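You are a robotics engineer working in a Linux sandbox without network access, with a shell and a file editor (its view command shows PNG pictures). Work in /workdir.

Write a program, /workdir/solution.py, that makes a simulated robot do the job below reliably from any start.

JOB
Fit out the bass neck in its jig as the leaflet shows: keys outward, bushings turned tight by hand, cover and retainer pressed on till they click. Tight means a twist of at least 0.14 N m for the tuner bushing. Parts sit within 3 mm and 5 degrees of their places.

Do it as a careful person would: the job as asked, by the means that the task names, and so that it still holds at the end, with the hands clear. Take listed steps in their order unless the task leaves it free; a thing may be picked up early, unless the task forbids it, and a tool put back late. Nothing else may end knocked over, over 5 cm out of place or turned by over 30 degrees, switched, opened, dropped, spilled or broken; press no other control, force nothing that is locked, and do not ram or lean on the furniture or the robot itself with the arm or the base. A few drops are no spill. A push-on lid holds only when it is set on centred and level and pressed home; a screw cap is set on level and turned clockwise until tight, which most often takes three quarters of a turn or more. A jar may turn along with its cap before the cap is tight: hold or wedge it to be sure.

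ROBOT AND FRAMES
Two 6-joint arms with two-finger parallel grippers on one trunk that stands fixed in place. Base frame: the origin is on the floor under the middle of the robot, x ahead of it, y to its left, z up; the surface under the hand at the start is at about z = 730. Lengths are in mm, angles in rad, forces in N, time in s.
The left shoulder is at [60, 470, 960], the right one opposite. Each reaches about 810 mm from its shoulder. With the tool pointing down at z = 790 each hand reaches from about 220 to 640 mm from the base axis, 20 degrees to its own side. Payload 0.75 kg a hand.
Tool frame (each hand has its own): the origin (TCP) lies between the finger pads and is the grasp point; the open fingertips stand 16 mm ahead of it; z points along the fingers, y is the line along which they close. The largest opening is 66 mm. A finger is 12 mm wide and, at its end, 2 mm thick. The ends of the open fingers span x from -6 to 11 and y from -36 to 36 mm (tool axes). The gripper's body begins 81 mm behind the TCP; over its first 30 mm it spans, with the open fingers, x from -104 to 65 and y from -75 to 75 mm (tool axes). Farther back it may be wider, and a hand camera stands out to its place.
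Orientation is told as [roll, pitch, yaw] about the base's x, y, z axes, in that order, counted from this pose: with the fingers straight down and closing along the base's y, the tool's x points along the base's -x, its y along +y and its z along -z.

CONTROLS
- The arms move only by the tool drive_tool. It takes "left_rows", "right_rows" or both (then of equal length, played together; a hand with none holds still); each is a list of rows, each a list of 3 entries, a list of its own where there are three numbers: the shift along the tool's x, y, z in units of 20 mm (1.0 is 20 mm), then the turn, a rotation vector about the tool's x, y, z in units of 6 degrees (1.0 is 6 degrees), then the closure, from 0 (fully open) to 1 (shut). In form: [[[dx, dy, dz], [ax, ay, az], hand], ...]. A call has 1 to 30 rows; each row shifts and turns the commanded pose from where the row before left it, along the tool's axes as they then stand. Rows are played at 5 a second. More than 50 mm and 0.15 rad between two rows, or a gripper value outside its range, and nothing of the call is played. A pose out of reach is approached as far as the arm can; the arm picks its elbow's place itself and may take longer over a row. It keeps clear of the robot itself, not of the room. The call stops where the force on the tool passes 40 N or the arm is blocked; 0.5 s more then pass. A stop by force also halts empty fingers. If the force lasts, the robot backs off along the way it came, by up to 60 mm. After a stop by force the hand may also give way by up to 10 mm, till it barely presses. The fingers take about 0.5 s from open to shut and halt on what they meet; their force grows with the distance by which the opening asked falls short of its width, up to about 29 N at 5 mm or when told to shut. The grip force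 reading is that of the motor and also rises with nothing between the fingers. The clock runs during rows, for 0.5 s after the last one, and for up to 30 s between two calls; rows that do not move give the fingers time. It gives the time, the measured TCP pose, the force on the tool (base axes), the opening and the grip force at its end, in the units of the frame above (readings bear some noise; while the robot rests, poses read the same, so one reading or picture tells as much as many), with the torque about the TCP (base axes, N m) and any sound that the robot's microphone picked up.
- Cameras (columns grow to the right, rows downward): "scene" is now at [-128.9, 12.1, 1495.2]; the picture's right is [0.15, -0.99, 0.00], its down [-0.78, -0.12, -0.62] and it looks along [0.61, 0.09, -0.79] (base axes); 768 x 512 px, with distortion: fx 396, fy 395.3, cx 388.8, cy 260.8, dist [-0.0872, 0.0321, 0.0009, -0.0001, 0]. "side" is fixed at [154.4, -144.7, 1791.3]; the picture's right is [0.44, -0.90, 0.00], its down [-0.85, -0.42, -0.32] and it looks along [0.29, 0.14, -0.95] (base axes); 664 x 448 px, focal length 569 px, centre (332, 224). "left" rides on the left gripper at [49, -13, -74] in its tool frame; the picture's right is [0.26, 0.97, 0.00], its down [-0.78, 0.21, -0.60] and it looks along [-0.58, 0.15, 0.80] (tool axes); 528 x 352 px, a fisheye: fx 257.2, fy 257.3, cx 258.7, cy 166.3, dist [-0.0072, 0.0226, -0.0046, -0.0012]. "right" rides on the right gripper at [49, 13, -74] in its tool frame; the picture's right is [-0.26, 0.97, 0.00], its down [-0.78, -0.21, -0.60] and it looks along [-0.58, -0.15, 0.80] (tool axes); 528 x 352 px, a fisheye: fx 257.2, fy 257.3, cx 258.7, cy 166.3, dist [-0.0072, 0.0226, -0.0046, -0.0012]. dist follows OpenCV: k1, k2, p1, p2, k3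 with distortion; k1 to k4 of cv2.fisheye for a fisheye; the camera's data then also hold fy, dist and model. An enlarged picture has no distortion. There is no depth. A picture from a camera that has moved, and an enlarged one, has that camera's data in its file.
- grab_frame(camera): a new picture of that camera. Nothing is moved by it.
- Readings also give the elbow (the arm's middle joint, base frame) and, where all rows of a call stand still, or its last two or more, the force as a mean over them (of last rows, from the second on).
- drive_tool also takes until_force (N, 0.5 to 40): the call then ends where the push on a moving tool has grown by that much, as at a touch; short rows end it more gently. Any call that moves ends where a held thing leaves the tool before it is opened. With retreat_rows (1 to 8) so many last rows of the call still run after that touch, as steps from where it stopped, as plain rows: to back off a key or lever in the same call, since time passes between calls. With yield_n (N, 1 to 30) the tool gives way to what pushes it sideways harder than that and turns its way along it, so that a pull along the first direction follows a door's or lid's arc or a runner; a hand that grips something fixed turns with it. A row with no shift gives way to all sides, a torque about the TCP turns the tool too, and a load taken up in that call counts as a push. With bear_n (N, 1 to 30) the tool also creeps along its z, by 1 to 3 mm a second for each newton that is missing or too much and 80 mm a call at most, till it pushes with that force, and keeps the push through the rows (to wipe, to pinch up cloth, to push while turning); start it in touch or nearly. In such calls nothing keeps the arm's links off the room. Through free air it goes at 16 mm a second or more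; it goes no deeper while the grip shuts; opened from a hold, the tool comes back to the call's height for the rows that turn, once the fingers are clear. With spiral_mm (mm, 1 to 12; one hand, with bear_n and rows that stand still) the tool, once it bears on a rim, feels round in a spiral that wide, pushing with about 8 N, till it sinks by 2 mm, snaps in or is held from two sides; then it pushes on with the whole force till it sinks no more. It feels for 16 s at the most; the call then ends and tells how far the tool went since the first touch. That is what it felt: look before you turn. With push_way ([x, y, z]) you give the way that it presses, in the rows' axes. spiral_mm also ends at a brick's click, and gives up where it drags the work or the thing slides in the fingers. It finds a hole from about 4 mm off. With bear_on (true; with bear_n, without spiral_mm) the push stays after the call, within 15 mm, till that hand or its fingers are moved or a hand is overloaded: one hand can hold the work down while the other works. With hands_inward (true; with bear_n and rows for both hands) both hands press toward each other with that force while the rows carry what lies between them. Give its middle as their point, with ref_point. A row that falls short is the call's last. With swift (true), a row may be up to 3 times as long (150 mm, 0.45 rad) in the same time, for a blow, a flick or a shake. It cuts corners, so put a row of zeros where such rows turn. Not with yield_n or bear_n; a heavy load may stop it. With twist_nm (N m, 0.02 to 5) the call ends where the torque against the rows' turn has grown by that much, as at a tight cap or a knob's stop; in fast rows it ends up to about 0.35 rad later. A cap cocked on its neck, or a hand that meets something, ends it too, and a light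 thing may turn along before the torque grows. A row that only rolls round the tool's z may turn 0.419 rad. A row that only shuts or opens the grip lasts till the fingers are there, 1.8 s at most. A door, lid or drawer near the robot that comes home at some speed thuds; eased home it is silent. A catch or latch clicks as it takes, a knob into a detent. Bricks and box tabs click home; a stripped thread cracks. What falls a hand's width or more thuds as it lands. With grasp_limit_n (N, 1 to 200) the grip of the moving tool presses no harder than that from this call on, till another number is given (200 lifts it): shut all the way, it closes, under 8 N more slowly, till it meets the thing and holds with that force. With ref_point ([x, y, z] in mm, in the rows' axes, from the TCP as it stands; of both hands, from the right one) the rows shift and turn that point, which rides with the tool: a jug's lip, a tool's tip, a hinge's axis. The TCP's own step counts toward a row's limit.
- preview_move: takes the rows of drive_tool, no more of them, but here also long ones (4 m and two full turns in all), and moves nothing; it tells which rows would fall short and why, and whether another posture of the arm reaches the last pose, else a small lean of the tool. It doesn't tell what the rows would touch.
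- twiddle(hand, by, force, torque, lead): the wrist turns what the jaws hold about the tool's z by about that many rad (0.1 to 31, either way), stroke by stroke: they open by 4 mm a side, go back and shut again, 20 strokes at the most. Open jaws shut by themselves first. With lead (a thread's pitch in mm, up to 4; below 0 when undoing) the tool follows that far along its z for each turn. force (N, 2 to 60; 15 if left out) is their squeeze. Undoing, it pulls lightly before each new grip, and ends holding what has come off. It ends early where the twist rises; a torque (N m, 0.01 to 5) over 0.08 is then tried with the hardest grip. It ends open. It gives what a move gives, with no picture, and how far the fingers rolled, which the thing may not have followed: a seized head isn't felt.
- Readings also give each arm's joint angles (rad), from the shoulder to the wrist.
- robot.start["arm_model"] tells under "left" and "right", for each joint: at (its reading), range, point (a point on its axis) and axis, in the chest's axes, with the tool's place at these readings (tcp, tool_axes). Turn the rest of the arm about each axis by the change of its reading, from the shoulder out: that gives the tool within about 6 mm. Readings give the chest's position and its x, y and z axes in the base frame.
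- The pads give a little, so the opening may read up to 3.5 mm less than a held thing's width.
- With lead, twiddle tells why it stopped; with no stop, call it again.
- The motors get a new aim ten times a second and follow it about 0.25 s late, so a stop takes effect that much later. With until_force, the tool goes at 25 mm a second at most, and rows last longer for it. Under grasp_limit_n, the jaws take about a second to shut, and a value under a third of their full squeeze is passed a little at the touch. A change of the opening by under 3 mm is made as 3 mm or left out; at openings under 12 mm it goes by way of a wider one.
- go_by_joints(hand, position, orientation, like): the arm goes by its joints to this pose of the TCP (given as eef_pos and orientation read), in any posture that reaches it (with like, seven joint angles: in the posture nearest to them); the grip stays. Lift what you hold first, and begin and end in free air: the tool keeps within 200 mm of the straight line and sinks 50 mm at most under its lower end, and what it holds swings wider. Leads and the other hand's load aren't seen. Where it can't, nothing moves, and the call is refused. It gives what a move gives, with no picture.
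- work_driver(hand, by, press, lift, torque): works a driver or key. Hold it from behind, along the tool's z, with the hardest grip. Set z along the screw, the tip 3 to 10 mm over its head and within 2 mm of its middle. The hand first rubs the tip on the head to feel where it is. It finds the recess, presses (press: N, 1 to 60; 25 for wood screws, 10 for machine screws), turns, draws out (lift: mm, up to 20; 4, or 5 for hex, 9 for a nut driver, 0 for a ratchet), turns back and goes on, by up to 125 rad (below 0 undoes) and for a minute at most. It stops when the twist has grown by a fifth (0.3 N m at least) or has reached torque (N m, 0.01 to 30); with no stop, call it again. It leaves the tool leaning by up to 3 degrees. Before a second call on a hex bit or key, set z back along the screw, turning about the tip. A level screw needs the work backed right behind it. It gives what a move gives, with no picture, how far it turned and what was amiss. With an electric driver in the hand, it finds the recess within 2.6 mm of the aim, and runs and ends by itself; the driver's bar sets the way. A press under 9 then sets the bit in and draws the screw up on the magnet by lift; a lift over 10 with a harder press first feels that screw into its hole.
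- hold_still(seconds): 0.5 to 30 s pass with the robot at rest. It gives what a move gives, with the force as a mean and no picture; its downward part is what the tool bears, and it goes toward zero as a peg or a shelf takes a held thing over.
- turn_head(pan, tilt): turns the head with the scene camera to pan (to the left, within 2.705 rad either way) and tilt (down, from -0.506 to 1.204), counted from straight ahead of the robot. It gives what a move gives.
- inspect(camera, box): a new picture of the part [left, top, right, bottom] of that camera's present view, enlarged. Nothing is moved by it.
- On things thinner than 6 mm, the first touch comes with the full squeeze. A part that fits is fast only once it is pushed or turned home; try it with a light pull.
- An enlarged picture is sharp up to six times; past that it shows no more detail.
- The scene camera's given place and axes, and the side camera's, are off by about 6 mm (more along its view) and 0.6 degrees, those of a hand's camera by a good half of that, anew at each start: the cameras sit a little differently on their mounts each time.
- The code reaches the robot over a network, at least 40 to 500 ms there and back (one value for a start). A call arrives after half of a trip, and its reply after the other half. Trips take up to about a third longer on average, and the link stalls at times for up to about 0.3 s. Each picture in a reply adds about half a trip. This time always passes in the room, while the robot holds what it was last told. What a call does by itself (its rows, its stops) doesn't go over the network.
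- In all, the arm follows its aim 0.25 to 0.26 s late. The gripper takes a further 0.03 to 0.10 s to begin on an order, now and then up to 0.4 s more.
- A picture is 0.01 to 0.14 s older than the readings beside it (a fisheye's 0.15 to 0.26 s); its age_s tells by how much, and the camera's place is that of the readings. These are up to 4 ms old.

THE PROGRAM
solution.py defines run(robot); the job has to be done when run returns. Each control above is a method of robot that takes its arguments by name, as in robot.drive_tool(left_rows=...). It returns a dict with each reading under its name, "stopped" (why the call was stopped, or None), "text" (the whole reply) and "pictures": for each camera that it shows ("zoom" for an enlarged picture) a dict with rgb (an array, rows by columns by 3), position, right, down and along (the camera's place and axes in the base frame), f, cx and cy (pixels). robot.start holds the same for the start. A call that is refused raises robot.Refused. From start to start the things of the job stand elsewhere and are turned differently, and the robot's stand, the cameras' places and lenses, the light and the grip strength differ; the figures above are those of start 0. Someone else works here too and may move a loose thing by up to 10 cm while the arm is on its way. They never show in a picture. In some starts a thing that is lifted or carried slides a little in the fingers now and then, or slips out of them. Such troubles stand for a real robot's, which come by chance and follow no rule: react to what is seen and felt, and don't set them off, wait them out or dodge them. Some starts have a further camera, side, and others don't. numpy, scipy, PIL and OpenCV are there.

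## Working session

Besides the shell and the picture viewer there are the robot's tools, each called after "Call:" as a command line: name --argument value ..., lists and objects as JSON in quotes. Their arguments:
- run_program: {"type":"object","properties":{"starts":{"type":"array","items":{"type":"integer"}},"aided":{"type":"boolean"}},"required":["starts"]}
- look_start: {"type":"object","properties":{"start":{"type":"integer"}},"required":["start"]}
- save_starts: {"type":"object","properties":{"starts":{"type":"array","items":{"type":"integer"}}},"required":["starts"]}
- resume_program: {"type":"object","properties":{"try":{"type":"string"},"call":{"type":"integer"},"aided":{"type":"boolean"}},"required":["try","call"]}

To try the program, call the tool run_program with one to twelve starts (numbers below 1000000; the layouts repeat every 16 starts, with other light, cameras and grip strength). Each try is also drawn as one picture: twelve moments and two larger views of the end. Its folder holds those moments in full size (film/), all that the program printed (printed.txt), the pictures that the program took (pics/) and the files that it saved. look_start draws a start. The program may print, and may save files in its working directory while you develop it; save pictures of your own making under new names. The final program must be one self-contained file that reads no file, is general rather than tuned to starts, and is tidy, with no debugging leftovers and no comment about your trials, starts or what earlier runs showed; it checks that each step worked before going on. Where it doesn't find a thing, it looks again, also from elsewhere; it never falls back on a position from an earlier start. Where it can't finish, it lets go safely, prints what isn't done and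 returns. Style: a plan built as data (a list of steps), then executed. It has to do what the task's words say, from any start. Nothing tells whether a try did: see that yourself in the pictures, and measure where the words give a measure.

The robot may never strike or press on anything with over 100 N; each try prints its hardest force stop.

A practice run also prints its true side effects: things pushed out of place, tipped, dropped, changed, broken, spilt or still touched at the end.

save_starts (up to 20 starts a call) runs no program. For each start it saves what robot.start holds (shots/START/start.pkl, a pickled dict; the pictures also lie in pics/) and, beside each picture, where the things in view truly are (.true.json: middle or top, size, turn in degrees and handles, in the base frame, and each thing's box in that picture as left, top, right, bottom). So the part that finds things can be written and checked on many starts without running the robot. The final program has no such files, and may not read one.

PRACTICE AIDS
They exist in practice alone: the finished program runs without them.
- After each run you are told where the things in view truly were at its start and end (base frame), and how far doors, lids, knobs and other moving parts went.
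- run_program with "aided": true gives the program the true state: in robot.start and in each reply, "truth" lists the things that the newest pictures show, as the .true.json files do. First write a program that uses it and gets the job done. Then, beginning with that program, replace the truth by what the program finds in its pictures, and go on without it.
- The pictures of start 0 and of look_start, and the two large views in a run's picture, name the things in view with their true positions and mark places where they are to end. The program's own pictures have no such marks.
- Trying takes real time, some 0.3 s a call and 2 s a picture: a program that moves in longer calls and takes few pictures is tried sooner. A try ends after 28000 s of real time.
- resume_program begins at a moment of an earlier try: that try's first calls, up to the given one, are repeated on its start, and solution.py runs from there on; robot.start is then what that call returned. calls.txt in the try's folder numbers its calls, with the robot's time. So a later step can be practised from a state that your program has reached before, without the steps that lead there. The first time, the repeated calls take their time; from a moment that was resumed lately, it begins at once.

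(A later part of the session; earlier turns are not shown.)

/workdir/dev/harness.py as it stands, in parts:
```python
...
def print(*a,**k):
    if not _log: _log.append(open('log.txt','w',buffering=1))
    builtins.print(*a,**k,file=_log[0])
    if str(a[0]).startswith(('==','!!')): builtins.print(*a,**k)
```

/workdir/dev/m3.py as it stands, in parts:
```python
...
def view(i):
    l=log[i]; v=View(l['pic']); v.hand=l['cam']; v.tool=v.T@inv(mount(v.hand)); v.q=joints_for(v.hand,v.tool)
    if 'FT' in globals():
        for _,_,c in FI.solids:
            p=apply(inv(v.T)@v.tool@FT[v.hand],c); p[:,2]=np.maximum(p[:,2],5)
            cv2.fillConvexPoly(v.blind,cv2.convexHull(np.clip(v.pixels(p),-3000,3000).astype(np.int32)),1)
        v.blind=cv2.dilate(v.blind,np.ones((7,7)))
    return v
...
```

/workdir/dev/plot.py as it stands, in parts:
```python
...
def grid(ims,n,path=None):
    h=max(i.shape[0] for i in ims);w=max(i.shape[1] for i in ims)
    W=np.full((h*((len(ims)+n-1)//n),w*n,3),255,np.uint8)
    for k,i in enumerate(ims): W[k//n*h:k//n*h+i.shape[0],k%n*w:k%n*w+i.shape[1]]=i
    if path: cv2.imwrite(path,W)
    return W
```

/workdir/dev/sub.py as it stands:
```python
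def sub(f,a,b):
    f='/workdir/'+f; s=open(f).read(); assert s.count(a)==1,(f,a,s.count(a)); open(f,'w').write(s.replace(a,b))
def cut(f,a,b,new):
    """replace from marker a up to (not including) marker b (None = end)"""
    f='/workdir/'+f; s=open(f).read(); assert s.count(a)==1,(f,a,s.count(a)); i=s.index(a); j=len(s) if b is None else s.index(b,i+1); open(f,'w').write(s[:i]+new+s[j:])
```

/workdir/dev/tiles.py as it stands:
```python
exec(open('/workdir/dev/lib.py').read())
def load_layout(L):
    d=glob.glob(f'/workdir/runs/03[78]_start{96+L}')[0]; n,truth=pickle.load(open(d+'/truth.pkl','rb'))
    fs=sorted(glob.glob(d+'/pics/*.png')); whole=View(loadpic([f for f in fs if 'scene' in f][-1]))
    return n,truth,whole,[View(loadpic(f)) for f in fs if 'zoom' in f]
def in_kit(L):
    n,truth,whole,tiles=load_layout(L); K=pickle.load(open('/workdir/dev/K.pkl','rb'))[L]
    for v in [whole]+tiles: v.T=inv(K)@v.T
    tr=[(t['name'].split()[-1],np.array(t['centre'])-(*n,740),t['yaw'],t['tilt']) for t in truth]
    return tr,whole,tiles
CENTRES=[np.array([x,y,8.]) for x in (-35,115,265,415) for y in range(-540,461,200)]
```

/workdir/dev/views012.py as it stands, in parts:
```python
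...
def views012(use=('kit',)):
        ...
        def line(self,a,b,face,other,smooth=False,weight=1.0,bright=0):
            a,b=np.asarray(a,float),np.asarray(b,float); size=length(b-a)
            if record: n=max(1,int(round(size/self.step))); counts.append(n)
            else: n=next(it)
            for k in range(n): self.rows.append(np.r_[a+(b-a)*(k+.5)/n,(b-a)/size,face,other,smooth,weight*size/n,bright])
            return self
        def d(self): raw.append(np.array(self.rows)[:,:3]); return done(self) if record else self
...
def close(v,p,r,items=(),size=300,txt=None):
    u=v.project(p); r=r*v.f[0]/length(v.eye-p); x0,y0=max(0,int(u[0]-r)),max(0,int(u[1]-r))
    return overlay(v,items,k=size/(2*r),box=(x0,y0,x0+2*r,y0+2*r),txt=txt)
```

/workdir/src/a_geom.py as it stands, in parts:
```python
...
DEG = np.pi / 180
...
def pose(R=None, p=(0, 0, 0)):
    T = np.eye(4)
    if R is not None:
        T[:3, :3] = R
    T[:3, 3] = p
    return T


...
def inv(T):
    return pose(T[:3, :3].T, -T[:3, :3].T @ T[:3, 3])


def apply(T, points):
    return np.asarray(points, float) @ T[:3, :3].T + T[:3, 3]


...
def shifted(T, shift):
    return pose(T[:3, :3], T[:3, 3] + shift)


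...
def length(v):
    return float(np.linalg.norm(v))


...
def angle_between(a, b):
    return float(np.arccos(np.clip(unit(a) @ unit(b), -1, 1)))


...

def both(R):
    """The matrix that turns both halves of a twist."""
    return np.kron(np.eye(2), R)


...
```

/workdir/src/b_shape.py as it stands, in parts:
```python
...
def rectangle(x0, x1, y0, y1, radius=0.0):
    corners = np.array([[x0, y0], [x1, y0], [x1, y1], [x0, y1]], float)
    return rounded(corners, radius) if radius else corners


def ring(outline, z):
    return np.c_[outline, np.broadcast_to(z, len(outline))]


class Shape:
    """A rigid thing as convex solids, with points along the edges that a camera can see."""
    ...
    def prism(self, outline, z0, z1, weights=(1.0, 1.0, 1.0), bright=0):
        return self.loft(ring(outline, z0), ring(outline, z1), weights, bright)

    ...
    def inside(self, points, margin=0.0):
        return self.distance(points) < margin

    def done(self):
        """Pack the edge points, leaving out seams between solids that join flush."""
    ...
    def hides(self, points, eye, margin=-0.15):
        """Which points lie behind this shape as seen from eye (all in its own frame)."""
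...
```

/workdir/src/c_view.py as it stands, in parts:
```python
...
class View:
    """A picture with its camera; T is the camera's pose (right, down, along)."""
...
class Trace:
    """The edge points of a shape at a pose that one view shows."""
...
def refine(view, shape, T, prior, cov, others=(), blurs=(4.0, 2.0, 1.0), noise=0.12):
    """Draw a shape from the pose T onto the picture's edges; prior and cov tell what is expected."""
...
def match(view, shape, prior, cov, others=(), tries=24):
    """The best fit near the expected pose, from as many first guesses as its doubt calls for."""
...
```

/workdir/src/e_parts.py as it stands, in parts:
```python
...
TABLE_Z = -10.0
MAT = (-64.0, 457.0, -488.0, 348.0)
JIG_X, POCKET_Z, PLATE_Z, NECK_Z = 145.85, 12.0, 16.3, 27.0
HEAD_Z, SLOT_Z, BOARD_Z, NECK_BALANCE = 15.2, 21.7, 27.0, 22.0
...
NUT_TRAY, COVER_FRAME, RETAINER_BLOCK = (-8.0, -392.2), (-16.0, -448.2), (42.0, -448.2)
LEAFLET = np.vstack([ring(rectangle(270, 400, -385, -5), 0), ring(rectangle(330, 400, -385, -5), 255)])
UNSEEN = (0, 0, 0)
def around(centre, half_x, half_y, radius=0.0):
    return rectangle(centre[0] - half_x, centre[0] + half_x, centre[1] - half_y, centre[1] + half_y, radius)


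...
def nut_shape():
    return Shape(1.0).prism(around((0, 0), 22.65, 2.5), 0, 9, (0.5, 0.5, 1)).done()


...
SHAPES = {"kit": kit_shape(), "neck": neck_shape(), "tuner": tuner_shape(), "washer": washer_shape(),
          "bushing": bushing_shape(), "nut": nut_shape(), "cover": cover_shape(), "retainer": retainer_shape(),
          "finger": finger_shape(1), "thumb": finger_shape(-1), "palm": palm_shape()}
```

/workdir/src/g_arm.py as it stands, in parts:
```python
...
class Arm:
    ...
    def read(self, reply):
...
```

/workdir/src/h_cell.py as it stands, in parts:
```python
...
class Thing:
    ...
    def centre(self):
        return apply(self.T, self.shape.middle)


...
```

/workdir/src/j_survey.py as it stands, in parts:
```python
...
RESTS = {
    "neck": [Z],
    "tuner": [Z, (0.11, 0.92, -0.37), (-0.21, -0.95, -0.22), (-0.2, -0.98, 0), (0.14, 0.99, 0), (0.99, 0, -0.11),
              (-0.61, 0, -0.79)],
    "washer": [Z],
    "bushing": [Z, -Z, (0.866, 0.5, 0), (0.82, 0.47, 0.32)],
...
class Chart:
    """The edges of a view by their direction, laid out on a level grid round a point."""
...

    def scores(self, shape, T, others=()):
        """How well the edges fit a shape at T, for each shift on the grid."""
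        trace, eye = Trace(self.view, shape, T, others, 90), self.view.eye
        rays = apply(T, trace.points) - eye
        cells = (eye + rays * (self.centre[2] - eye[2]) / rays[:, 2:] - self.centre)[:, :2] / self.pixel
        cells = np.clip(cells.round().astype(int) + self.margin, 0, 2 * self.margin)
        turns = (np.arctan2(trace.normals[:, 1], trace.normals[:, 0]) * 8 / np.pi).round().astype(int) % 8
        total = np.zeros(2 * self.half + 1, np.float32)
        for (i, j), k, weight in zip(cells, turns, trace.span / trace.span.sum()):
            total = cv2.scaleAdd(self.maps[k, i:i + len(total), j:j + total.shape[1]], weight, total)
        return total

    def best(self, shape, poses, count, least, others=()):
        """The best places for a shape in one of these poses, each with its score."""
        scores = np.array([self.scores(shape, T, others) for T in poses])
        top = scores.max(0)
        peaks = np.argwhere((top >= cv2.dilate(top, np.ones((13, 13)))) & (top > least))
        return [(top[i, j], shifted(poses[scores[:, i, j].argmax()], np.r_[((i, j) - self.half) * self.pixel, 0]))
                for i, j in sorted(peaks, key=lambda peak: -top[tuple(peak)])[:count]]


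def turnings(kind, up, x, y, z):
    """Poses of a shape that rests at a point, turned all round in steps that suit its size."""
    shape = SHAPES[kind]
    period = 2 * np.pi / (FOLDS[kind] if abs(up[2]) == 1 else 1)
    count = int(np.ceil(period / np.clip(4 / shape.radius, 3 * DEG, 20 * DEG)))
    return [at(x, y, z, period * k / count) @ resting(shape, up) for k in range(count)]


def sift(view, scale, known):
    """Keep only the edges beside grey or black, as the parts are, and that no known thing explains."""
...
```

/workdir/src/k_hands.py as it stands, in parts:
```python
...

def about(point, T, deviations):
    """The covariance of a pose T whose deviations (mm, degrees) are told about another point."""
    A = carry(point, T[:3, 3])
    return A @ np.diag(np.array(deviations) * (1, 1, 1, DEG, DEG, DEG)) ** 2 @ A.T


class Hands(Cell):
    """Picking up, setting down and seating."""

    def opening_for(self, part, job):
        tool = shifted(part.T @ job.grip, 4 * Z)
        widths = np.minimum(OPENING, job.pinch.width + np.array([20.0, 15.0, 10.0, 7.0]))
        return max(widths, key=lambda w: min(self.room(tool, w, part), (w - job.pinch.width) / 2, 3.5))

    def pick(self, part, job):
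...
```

```bash
cd /workdir; python - <<'E'
exec(open('/workdir/dev/sub.py').read())
sub('src/e_parts.py','ring(rectangle(270, 400, -385, -5), 0), ring(rectangle(330, 400, -385, -5), 255)','ring(rectangle(266, 455, -436, -6), 0), ring(rectangle(418, 455, -436, -6), 268)')
cut('src/j_survey.py','    def scores(self','    def best(','''    def scores(self, shape, T):
        """How well the edges fit a shape at T, for each shift on the grid; both main directions have to fit."""
        trace, eye = Trace(self.view, shape, T, most=90), self.view.eye
        rays = apply(T, trace.points) - eye
        cells = (eye + rays * (self.centre[2] - eye[2]) / rays[:, 2:] - self.centre)[:, :2] / self.pixel
        cells = np.clip(cells.round().astype(int) + self.margin, 0, 2 * self.margin)
        doubled = (trace.normals @ (1, 1j)) ** 2
        turns = (np.angle(doubled) * 4 / np.pi).round().astype(int) % 8
        crosswise = ((doubled * np.conj(doubled @ trace.span)).real < 0).astype(int)
        totals, (rows, columns) = np.zeros((2, *(2 * self.half + 1)), np.float32), 2 * self.half + 1
        for (i, j), k, half, span in zip(cells, turns, crosswise, trace.span):
            cv2.scaleAdd(self.maps[k, i:i + rows, j:j + columns], span, totals[half], totals[half])
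        means = totals / (np.bincount(crosswise, trace.span, 2)[:, None, None] + 1e-6).astype(np.float32)
        return 0.7 * means.min(0) + 0.3 * means.max(0)

''')
sub('src/j_survey.py','def best(self, shape, poses, count, least, others=()):','def best(self, shape, poses, count, least):')
sub('src/j_survey.py','self.scores(shape, T, others)','self.scores(shape, T)')
E
cat >> src/j_survey.py <<'E'


def grounded(kind, T, eye, known):
    """A part seen at T, moved along the line of sight on to what bears it; with the doubt of that pose."""
    shape = SHAPES[kind]
    middle, foot = apply(T, shape.middle), apply(T, shape.corners)[:, 2].min()
    levels = [place[2, 3] + top for other, place in known if other is SHAPES["neck"] for top in (BOARD_Z, HEAD_Z)]
    for level in sorted(levels + [PLATE_Z, POCKET_Z, 0.0, TABLE_Z] + [8.0] * (kind == "washer"), reverse=True):
        shift = (eye - middle) * (level - foot) / (eye - middle)[2]
        under = np.r_[(middle + shift)[:2], level - 0.8]
        if any(other.inside(apply(inv(place), [under]))[0] for other, place in known):
            break
    to_edge = np.abs(under[[0, 0, 1, 1]] - MAT).min()
    return shifted(T, shift), about(middle + shift, shifted(T, shift), (1.5, 1.5, 3, 8, 8, 6) if to_edge < shape.radius
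                                    else (1.5, 1.5, 0.3, 1.5, 1.5, 6))


def sightings(view, centre, half, kinds, known, rests=RESTS):
    """What a view may show of loose parts round a point, each fitted to the picture."""
    sift(view, view.f[0] / length(view.eye - centre), known)
    chart = Chart(view, centre, half, 1.0, 70)
    if (chart.maps.max(0)[55:-55, 55:-55] > 0.4).sum() < 60:
        return []
    found = []
    for kind in kinds:
        guesses = [guess for up in rests[kind]
                   for guess in chart.best(SHAPES[kind], turnings(kind, up, *centre[:2], centre[2] - 8), 6, 0.22)]
        for rough, T in sorted(guesses, key=lambda guess: -guess[0])[:12]:
            T, cov = grounded(kind, T, view.eye, known)
            fit = match(view, SHAPES[kind], T, cov, known, 2)
            fit.kind, fit.view, fit.cov, fit.rough = kind, view, cov, rough
            found.append(fit)
    return found
E
python - <<'E'
exec(open('/workdir/dev/sub.py').read())
s=open('/workdir/src/k_hands.py').read(); i=s.index('def about('); j=s.index('class Hands'); f=s[i:j]
open('/workdir/src/k_hands.py','w').write(s[:i]+s[j:])
sub('src/a_geom.py','def both(R):',f+'def both(R):')
E
cat > /tmp/c.py <<'E'
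exec(open('/workdir/dev/tiles.py').read())
for L in map(int,sys.argv[1:]):
    tr,whole,tiles=in_kit(L); t0=time.time(); C=[]
    known=[(SHAPES['kit'],np.eye(4)),(SHAPES['neck'],np.eye(4))]
    for k,(v,c) in enumerate(zip(tiles,CENTRES)):
        for f in sightings(v,c,(80,105),[k for k in RESTS if k!='neck'],known,{**RESTS,'tuner':[Z]}): C.append((f.kind,k,f.T,f.score,f.span,f.rough,Trace(View.__new__(View),None,None) if 0 else 0))
    print(L,len(C),'%.0fs'%(time.time()-t0))
    pickle.dump(C,open(f'/tmp/C{L}.pkl','wb'))
    for kind in RESTS:
        if kind=='neck': continue
        row=[]
        for kd,k,T,s,sp,r,_ in sorted([c for c in C if c[0]==kind],key=lambda c:-(c[3]-.3)*c[4])[:9]:
            p=apply(T,SHAPES[kind].middle); near=[t[0][:3] for t in tr if t[0]!='neck' and length((t[1]-p)[:2])<(25 if t[0]=='tuner' else 14)]
            row.append(f'{s:.2f}/{sp:.0f} t{angle_between(T[:3,2],Z)/DEG:.0f}({p[0]:.0f},{p[1]:.0f}){near[0] if near else ""} ')
        print(' ',kind,*row)
E
python /tmp/c.py 7 > /tmp/o7 & python /tmp/c.py 14; wait; cat /tmp/o7
```

```text
14 604 35s
  tuner 0.57/610 t0(334,242)tun  0.55/616 t1(334,242)tun  0.54/637 t1(245,47)tun  0.54/627 t0(245,295)tun  0.53/639 t0(245,233)tun  0.55/568 t0(330,148)tun  0.27/577 t1(241,255)tun  0.26/562 t2(324,159)tun  0.23/577 t1(243,64)tun 
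  washer 0.77/295 t2(72,6)was  0.70/296 t2(72,62)was  0.69/296 t2(72,118)was  0.64/291 t3(72,174)was  0.63/293 t1(72,230)was  0.52/272 t6(240,-367)  0.60/183 t9(122,-496)  0.52/228 t6(165,-396)bus  0.46/303 t9(55,-408)bus 
  bushing 0.70/427 t1(44,-404)bus  0.69/427 t1(44,-404)bus  0.69/332 t1(152,-392)bus  0.64/352 t1(102,-486)bus  0.62/367 t1(199,-499)bus  0.56/423 t75(56,-409)bus  0.59/365 t0(198,-499)bus  0.55/422 t77(56,-409)bus  0.57/365 t1(225,-363) 
  nut 0.72/299 t60(-67,-389)nut  0.83/196 t174(-21,-97)  0.60/276 t30(-70,-388)nut  0.76/141 t178(-71,-388)nut  0.50/258 t91(-105,288)  0.48/277 t91(-105,-331)  0.50/249 t100(23,-511)  0.49/259 t92(-105,288)  0.47/286 t91(-114,-384) 
  cover 0.58/310 t44(22,-503)  0.55/311 t42(20,-501)  0.44/357 t63(-108,112)  0.43/342 t63(-108,112)  0.47/255 t63(-110,102)  0.42/320 t170(-110,114)  0.40/392 t63(-108,113)  0.40/319 t174(-109,273)  0.40/315 t172(-110,-370) 
  retainer 0.73/168 t1(43,-449)  0.69/174 t0(43,-449)  0.62/80 t92(43,-449)  0.40/243 t96(-111,-361)  0.42/204 t59(76,120)was  0.59/84 t91(44,-449)  0.41/206 t59(76,63)was  0.45/159 t40(50,-452)  0.44/154 t91(70,5)was 
7 596 32s
  tuner 0.60/511 t1(345,147)tun  0.55/603 t0(245,171)tun  0.59/506 t0(345,147)tun  0.54/601 t0(245,47)tun  0.53/606 t0(245,233)tun  0.52/579 t0(240,331)tun  0.32/501 t2(342,152)tun  0.35/85 t2(264,-375)  0.28/595 t2(238,195) 
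  washer 0.68/280 t4(72,6)was  0.65/284 t5(72,62)was  0.65/282 t3(72,118)was  0.63/273 t3(72,174)was  0.61/280 t3(72,230)was  0.48/303 t7(56,-406)bus  0.49/275 t6(172,-419)  0.47/144 t5(257,-399)  0.38/285 t7(90,-508) 
  bushing 0.67/403 t0(44,-399)bus  0.67/402 t0(44,-399)bus  0.66/372 t1(158,-411)bus  0.53/400 t84(56,-407)bus  0.52/403 t82(57,-407)  0.54/364 t0(77,-498)bus  0.47/349 t92(173,-419)  0.44/378 t90(91,-508)  0.44/355 t14(68,5)was 
  nut 0.65/245 t2(201,-393)nut  0.61/191 t90(-26,135)  0.55/226 t105(204,-394)nut  0.49/247 t90(-108,-596)  0.59/147 t172(201,-393)nut  0.46/261 t89(-108,465)  0.45/273 t90(-108,-263)  0.46/197 t81(202,-394)nut  0.48/165 t94(282,374) 
  cover 0.41/196 t7(333,135)tun  0.39/215 t168(343,138)tun  0.38/225 t5(233,305)  0.68/31 t53(-18,-129)  0.34/256 t63(372,156)  0.45/66 t50(-18,-129)  0.38/117 t56(-23,-115)  0.34/225 t175(240,48)tun  0.33/273 t63(273,169) 
  retainer 0.74/156 t1(43,-449)  0.70/162 t0(42,-449)  0.43/194 t61(76,6)was  0.40/191 t61(76,63)was  0.40/188 t60(76,119)was  0.39/208 t96(230,46)tun  0.43/130 t90(49,-454)  0.38/205 t90(335,147)tun  0.49/83 t91(44,-449) 
```

```bash
cd /workdir; python - <<'E'
exec(open('/workdir/dev/sub.py').read())
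sub('src/j_survey.py','''(1.5, 1.5, 3, 8, 8, 6) if to_edge < shape.radius
                                    else (1.5, 1.5, 0.3, 1.5, 1.5, 6))''','''(1.5, 1.5, 2, 4, 4, 6) if to_edge < 0.7 * shape.radius
                                    else (1.5, 1.5, 0.2, 0.4, 0.4, 6))''')
sub('src/j_survey.py','''            fit = match(view, SHAPES[kind], T, cov, known, 2)
            fit.kind, fit.view, fit.cov, fit.rough = kind, view, cov, rough
            found.append(fit)
    return found
''','''            if apply(T, SHAPES[kind].middle)[0] > MAT[0] - 25:
                fit = refine(view, SHAPES[kind], T, T, 3 * cov, known, (3.0, 2.0, 1.0))
                fit.kind, fit.view, fit.cov, fit.rough = kind, view, cov, rough
                fit.worth = (fit.score - 0.25) * fit.span
                found.append(fit)
    return found


def distinct(fits, least):
    """The best of these fits, each with edges of its own."""
    kept = []
    for fit in sorted(fits, key=lambda fit: -fit.worth):
        if fit.worth > least:
            points = apply(fit.T, Trace(fit.view, SHAPES[fit.kind], fit.T, most=60).points)
            taken = [SHAPES[other.kind].hides(apply(inv(other.T), points + (points - fit.view.eye) * 0.2),
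                                              apply(inv(other.T), fit.view.eye), 1.5) for other in kept]
            if np.sum(taken, 0).astype(bool).mean() < 0.3:
                kept.append(fit)
    return kept
''')
sub('src/e_parts.py','''    return Shape(1.0).prism(around((0, 0), 22.65, 2.5), 0, 9, (0.5, 0.5, 1)).done()''','''    shape = Shape(1.0).prism(around((0, 0), 22.65, 2.5), 0, 9, (0.5, 0.5, 1))
    for x, side in itertools.product(np.arange(-2, 3) * 9.2, (1, -1)):
        shape.line((x + 0.7 * side, -2.5, 9), (x + 0.7 * side, 2.5, 9), Z, Z)
    return shape.done()''')
E
cat > /tmp/c.py <<'E'
exec(open('/workdir/dev/views012.py').read());exec(open('/workdir/dev/tiles.py').read())
for L in map(int,sys.argv[1:]):
    tr,whole,tiles=in_kit(L); t0=time.time(); C=[]
    known=[(SHAPES['kit'],np.eye(4)),(SHAPES['neck'],np.eye(4))]
    for k,(v,c) in enumerate(zip(tiles,CENTRES)): C+=sightings(v,c,(80,105),[k for k in RESTS if k!='neck'],known,{**RESTS,'tuner':[Z]})
    D=distinct(C,12); D.sort(key=lambda f:(list(RESTS).index(f.kind),-f.worth))
    print(L,len(C),'%.0fs'%(time.time()-t0),*[f'{k}:'+','.join('%d'%f.worth for f in D if f.kind==k) for k in list(RESTS)[1:]])
    pickle.dump([(f.kind,f.T,f.cov,f.worth) for f in D],open(f'/workdir/dev/D{L}.pkl','wb'))
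    D=[f for f in D if f.kind not in('tuner','washer') or f.worth<70][:13]
    ims=[cv2.resize(close(f.view,apply(f.T,SHAPES[f.kind].middle),max(22,SHAPES[f.kind].radius),[(SHAPES[f.kind],f.T)],200,f'{f.kind[:4]} {f.worth:.0f} t{angle_between(f.T[:3,2],Z)/DEG:.0f}'),(150,150),interpolation=cv2.INTER_AREA) for f in D]
    grid((ims+[ims[0]*0]*13)[:13],13,f'/tmp/r{L}.png')
E
cat > dev/c16 <<'E'
python /tmp/c.py 0 1 2 3 4 5 6 7 > /tmp/o7 & python /tmp/c.py 8 9 10 11 12 13 14 15 > /tmp/o8; wait; cat /tmp/o7 /tmp/o8
python -c "
import cv2,numpy as np
cv2.imwrite('/tmp/a.png',np.vstack([cv2.imread(f'/tmp/r{L}.png') for L in range(8)])); cv2.imwrite('/tmp/b.png',np.vstack([cv2.imread(f'/tmp/r{L}.png') for L in range(8,16)]))"
E
time bash dev/c16
```

```text
0 573 22s tuner:228,217,206,202,180 washer:143,137,134,127,113 bushing:193,192,179,132,98,22 nut:198 cover:45,29,23,19,17,17,16,16 retainer:55
1 549 22s tuner:189,172,168,158,138 washer:129,126,122,119,117 bushing:150,122,105,102,91 nut:124,17 cover:81,30,28 retainer:50,14
2 529 28s tuner:197,187,183,174,155 washer:127,119,117,112,112 bushing:177,141,135,123,98 nut:161,21 cover:86,33,31,30,22 retainer:75
3 590 30s tuner:192,181,175,137 washer:134,131,119,117,116 bushing:182,155,133,121,112,33,18 nut:190,81,60,13 cover:89,33,12 retainer:53,14
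4 508 31s tuner:191,187,185,176,134 washer:112,103,99,94,93 bushing:146,145,135,124,80,45 nut:137,32 cover:27,15 retainer:34
5 520 27s tuner:219,219,218,215,206 washer:152,150,139,138,133 bushing:186,183,178,149,141 nut:141,64,17 cover:103,23,23 retainer:78,15
6 564 35s tuner:223,198,193,185,170 washer:139,135,130,124,118 bushing:163,154,146,141,128 nut:151,105,67 cover:132,34,24,18,16,15 retainer:86,19
7 576 47s tuner:177,176,170,167,157 washer:120,115,113,108,106 bushing:171,153,103,63,26 nut:88,23,21,12 cover:19,15,15,13,12 retainer:76
8 569 24s tuner:183,165,155,151 washer:120,118,106,101,90 bushing:182,163,156,147,20 nut:113,77,46,26 cover:93,24,14,13,13 retainer:72
9 609 24s tuner:200,190,163,155,112 washer:126,120,120,113,103 bushing:165,152,146,120,95 nut:126 cover:101,33,32 retainer:61,12
10 598 29s tuner:177,175,166,161,141 washer:117,113,109,108,98 bushing:165,159,156,126,110 nut:114,52,29,27,17 cover:111,39 retainer:64
11 594 27s tuner:171,157,154,154,127 washer:129,128,125,115,102 bushing:176,138,133,132,108 nut:93,82,65,36,31,18 cover:118,36 retainer:43
12 528 31s tuner:116,115,107,88,60 washer:81,76,75,73,57 bushing:126,106,83,75,48 nut:43,23 cover:30,17,14 retainer:41
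13 554 33s tuner:199,195,179,178 washer:137,117,113,104,97 bushing:175,150,148,146,130,85 nut:150,87,22,16 cover:18,18 retainer:73
14 539 36s tuner:197,183,180,177,168 washer:150,144,131,109,105 bushing:192,147,138,134,112 nut:159,89 cover:64,16 retainer:78
15 531 30s tuner:232,220,181,180,180 washer:144,142,129,126,115 bushing:188,176,161,147,123 nut:225,88,65,33 cover:80,27,14,12 retainer:71
real	4m6.836s
user	8m0.529s
sys	0m1.124s
```

View /tmp/a.png

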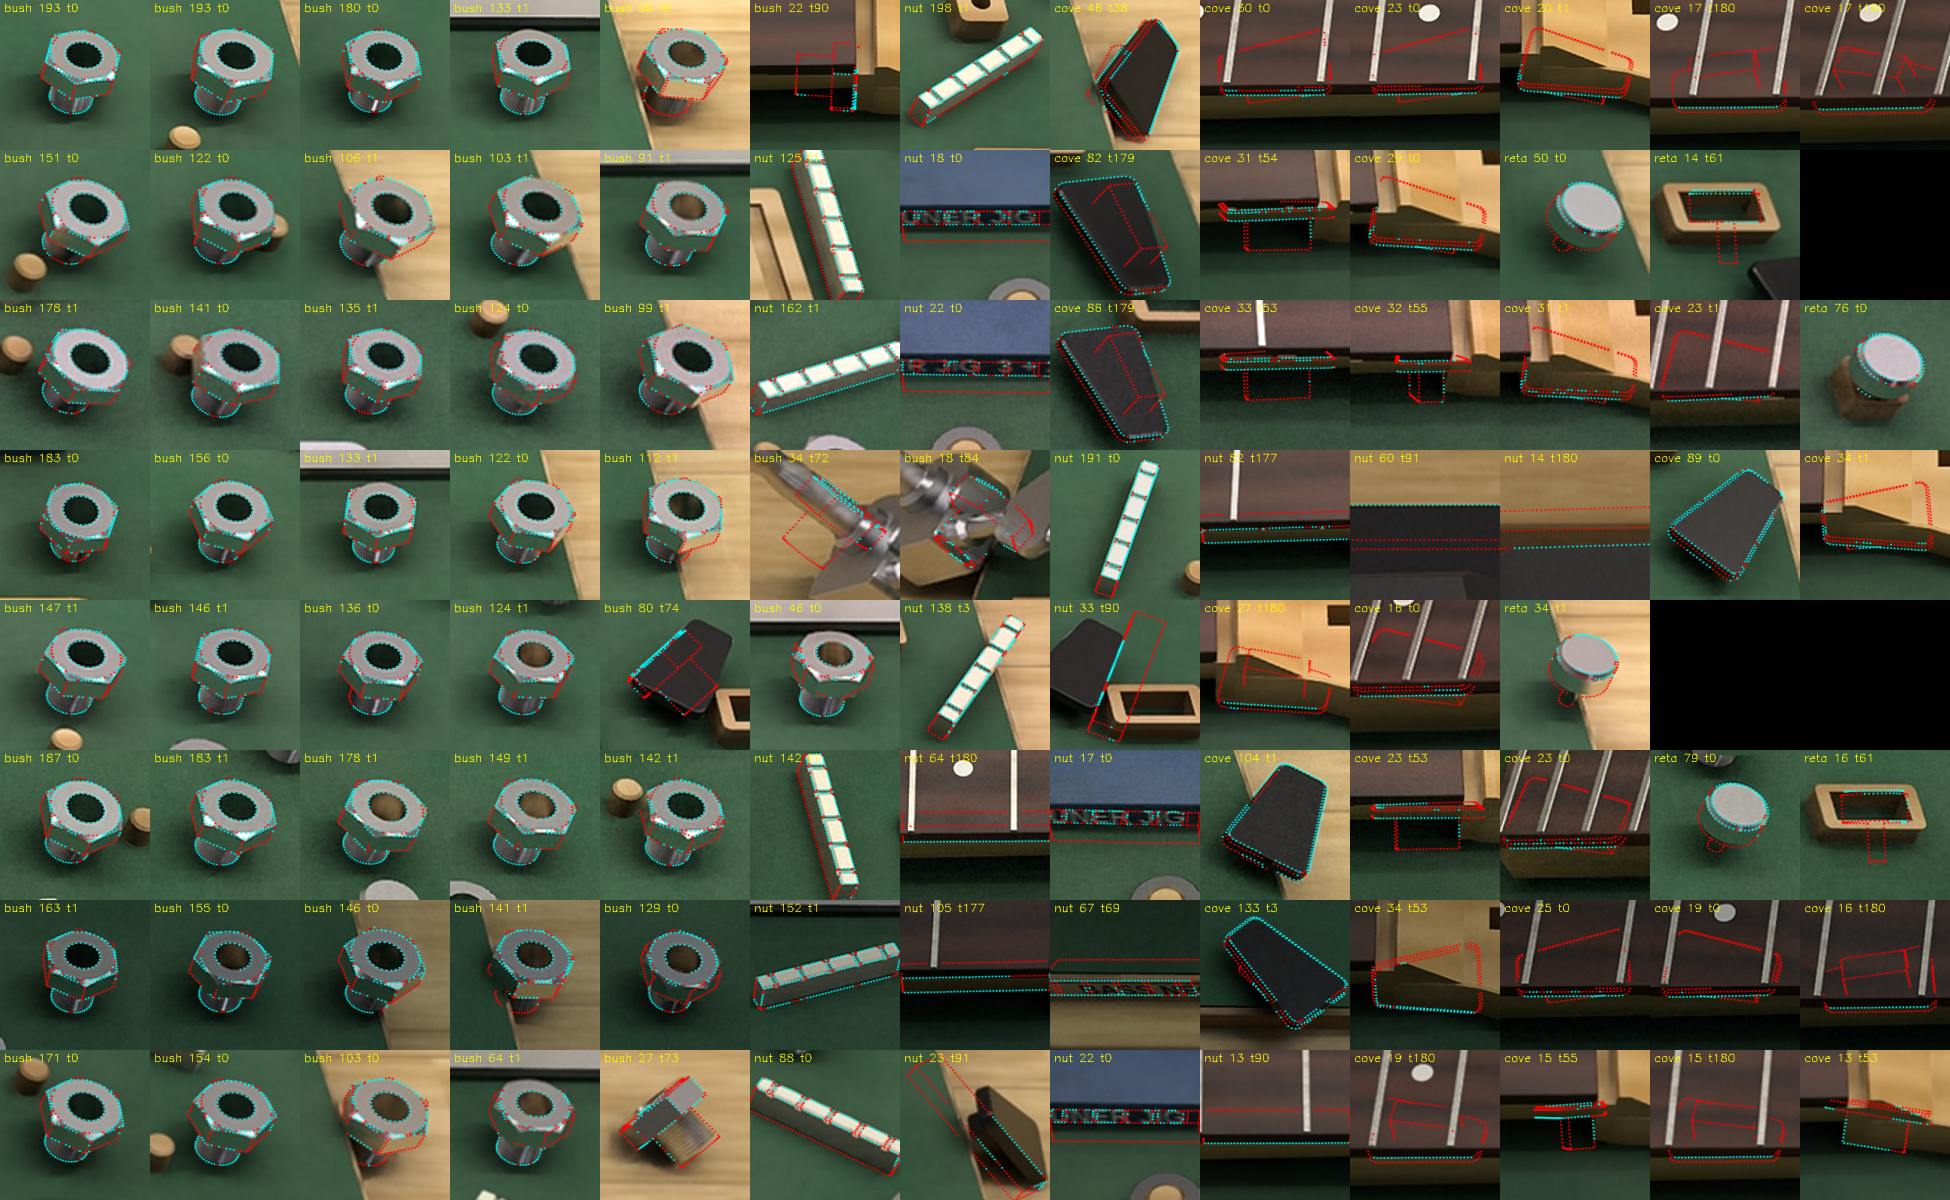

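```bash
cd /workdir; cat > /tmp/s.py <<'E'
exec(open('/workdir/dev/views012.py').read());exec(open('/workdir/dev/tiles.py').read())
ims=[]
def best_tile(tiles,p): return tiles[np.argmin([length((c-p)[:2]) for c in CENTRES])]
for L in (3,8,9,13):
    tr,whole,tiles=in_kit(L)
    for k,p,yaw,tilt in tr:
        if tilt>2: print(L,k,p,yaw,tilt); ims.append(close(best_tile(tiles,p),p,50,size=310,txt=str(L)))
for L in (0,1,4,7,8,9,10,11,12,13,14,15):
    tr,whole,tiles=in_kit(L); D=pickle.load(open(f'/workdir/dev/D{L}.pkl','rb'))
    c=[d for d in D if d[0]=='cover' and d[1][1,3]<-345]
    p={4:np.array([-45,-420,8.]),7:np.array([0,-505,0.]),13:np.array([-15,-505,0.])}.get(L) if L in(4,7,13) else apply(c[0][1],(0,0,6)) if c else np.array([0,-500,0.])
    print(L,p.round()); ims.append(close(best_tile(tiles,p),p,32,size=310,txt=str(L)))
grid(ims,6,'/tmp/a.png')
E
python /tmp/s.py
```

```text
3 tuner [236. 351.  28.] 172.0 27
8 tuner [299. 356.  24.] -123.0 32
8 bushing [  74. -525.   -2.] 15.0 180
9 tuner [274. 375.  19.] 54.0 19
13 tuner [307. 376.  19.] 17.0 17
0 [  -1. -500.   -6.]
1 [ -43. -466.    6.]
4 [ -45. -420.    8.]
7 [   0. -505.    0.]
8 [ -31. -465.    6.]
9 [ -10. -482.    5.]
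10 [ -16. -449.    6.]
11 [  -5. -419.    6.]
12 [  11. -504.   -4.]
13 [ -15. -505.    0.]
14 [  22. -502.   -4.]
15 [ -51. -501.   -7.]
```

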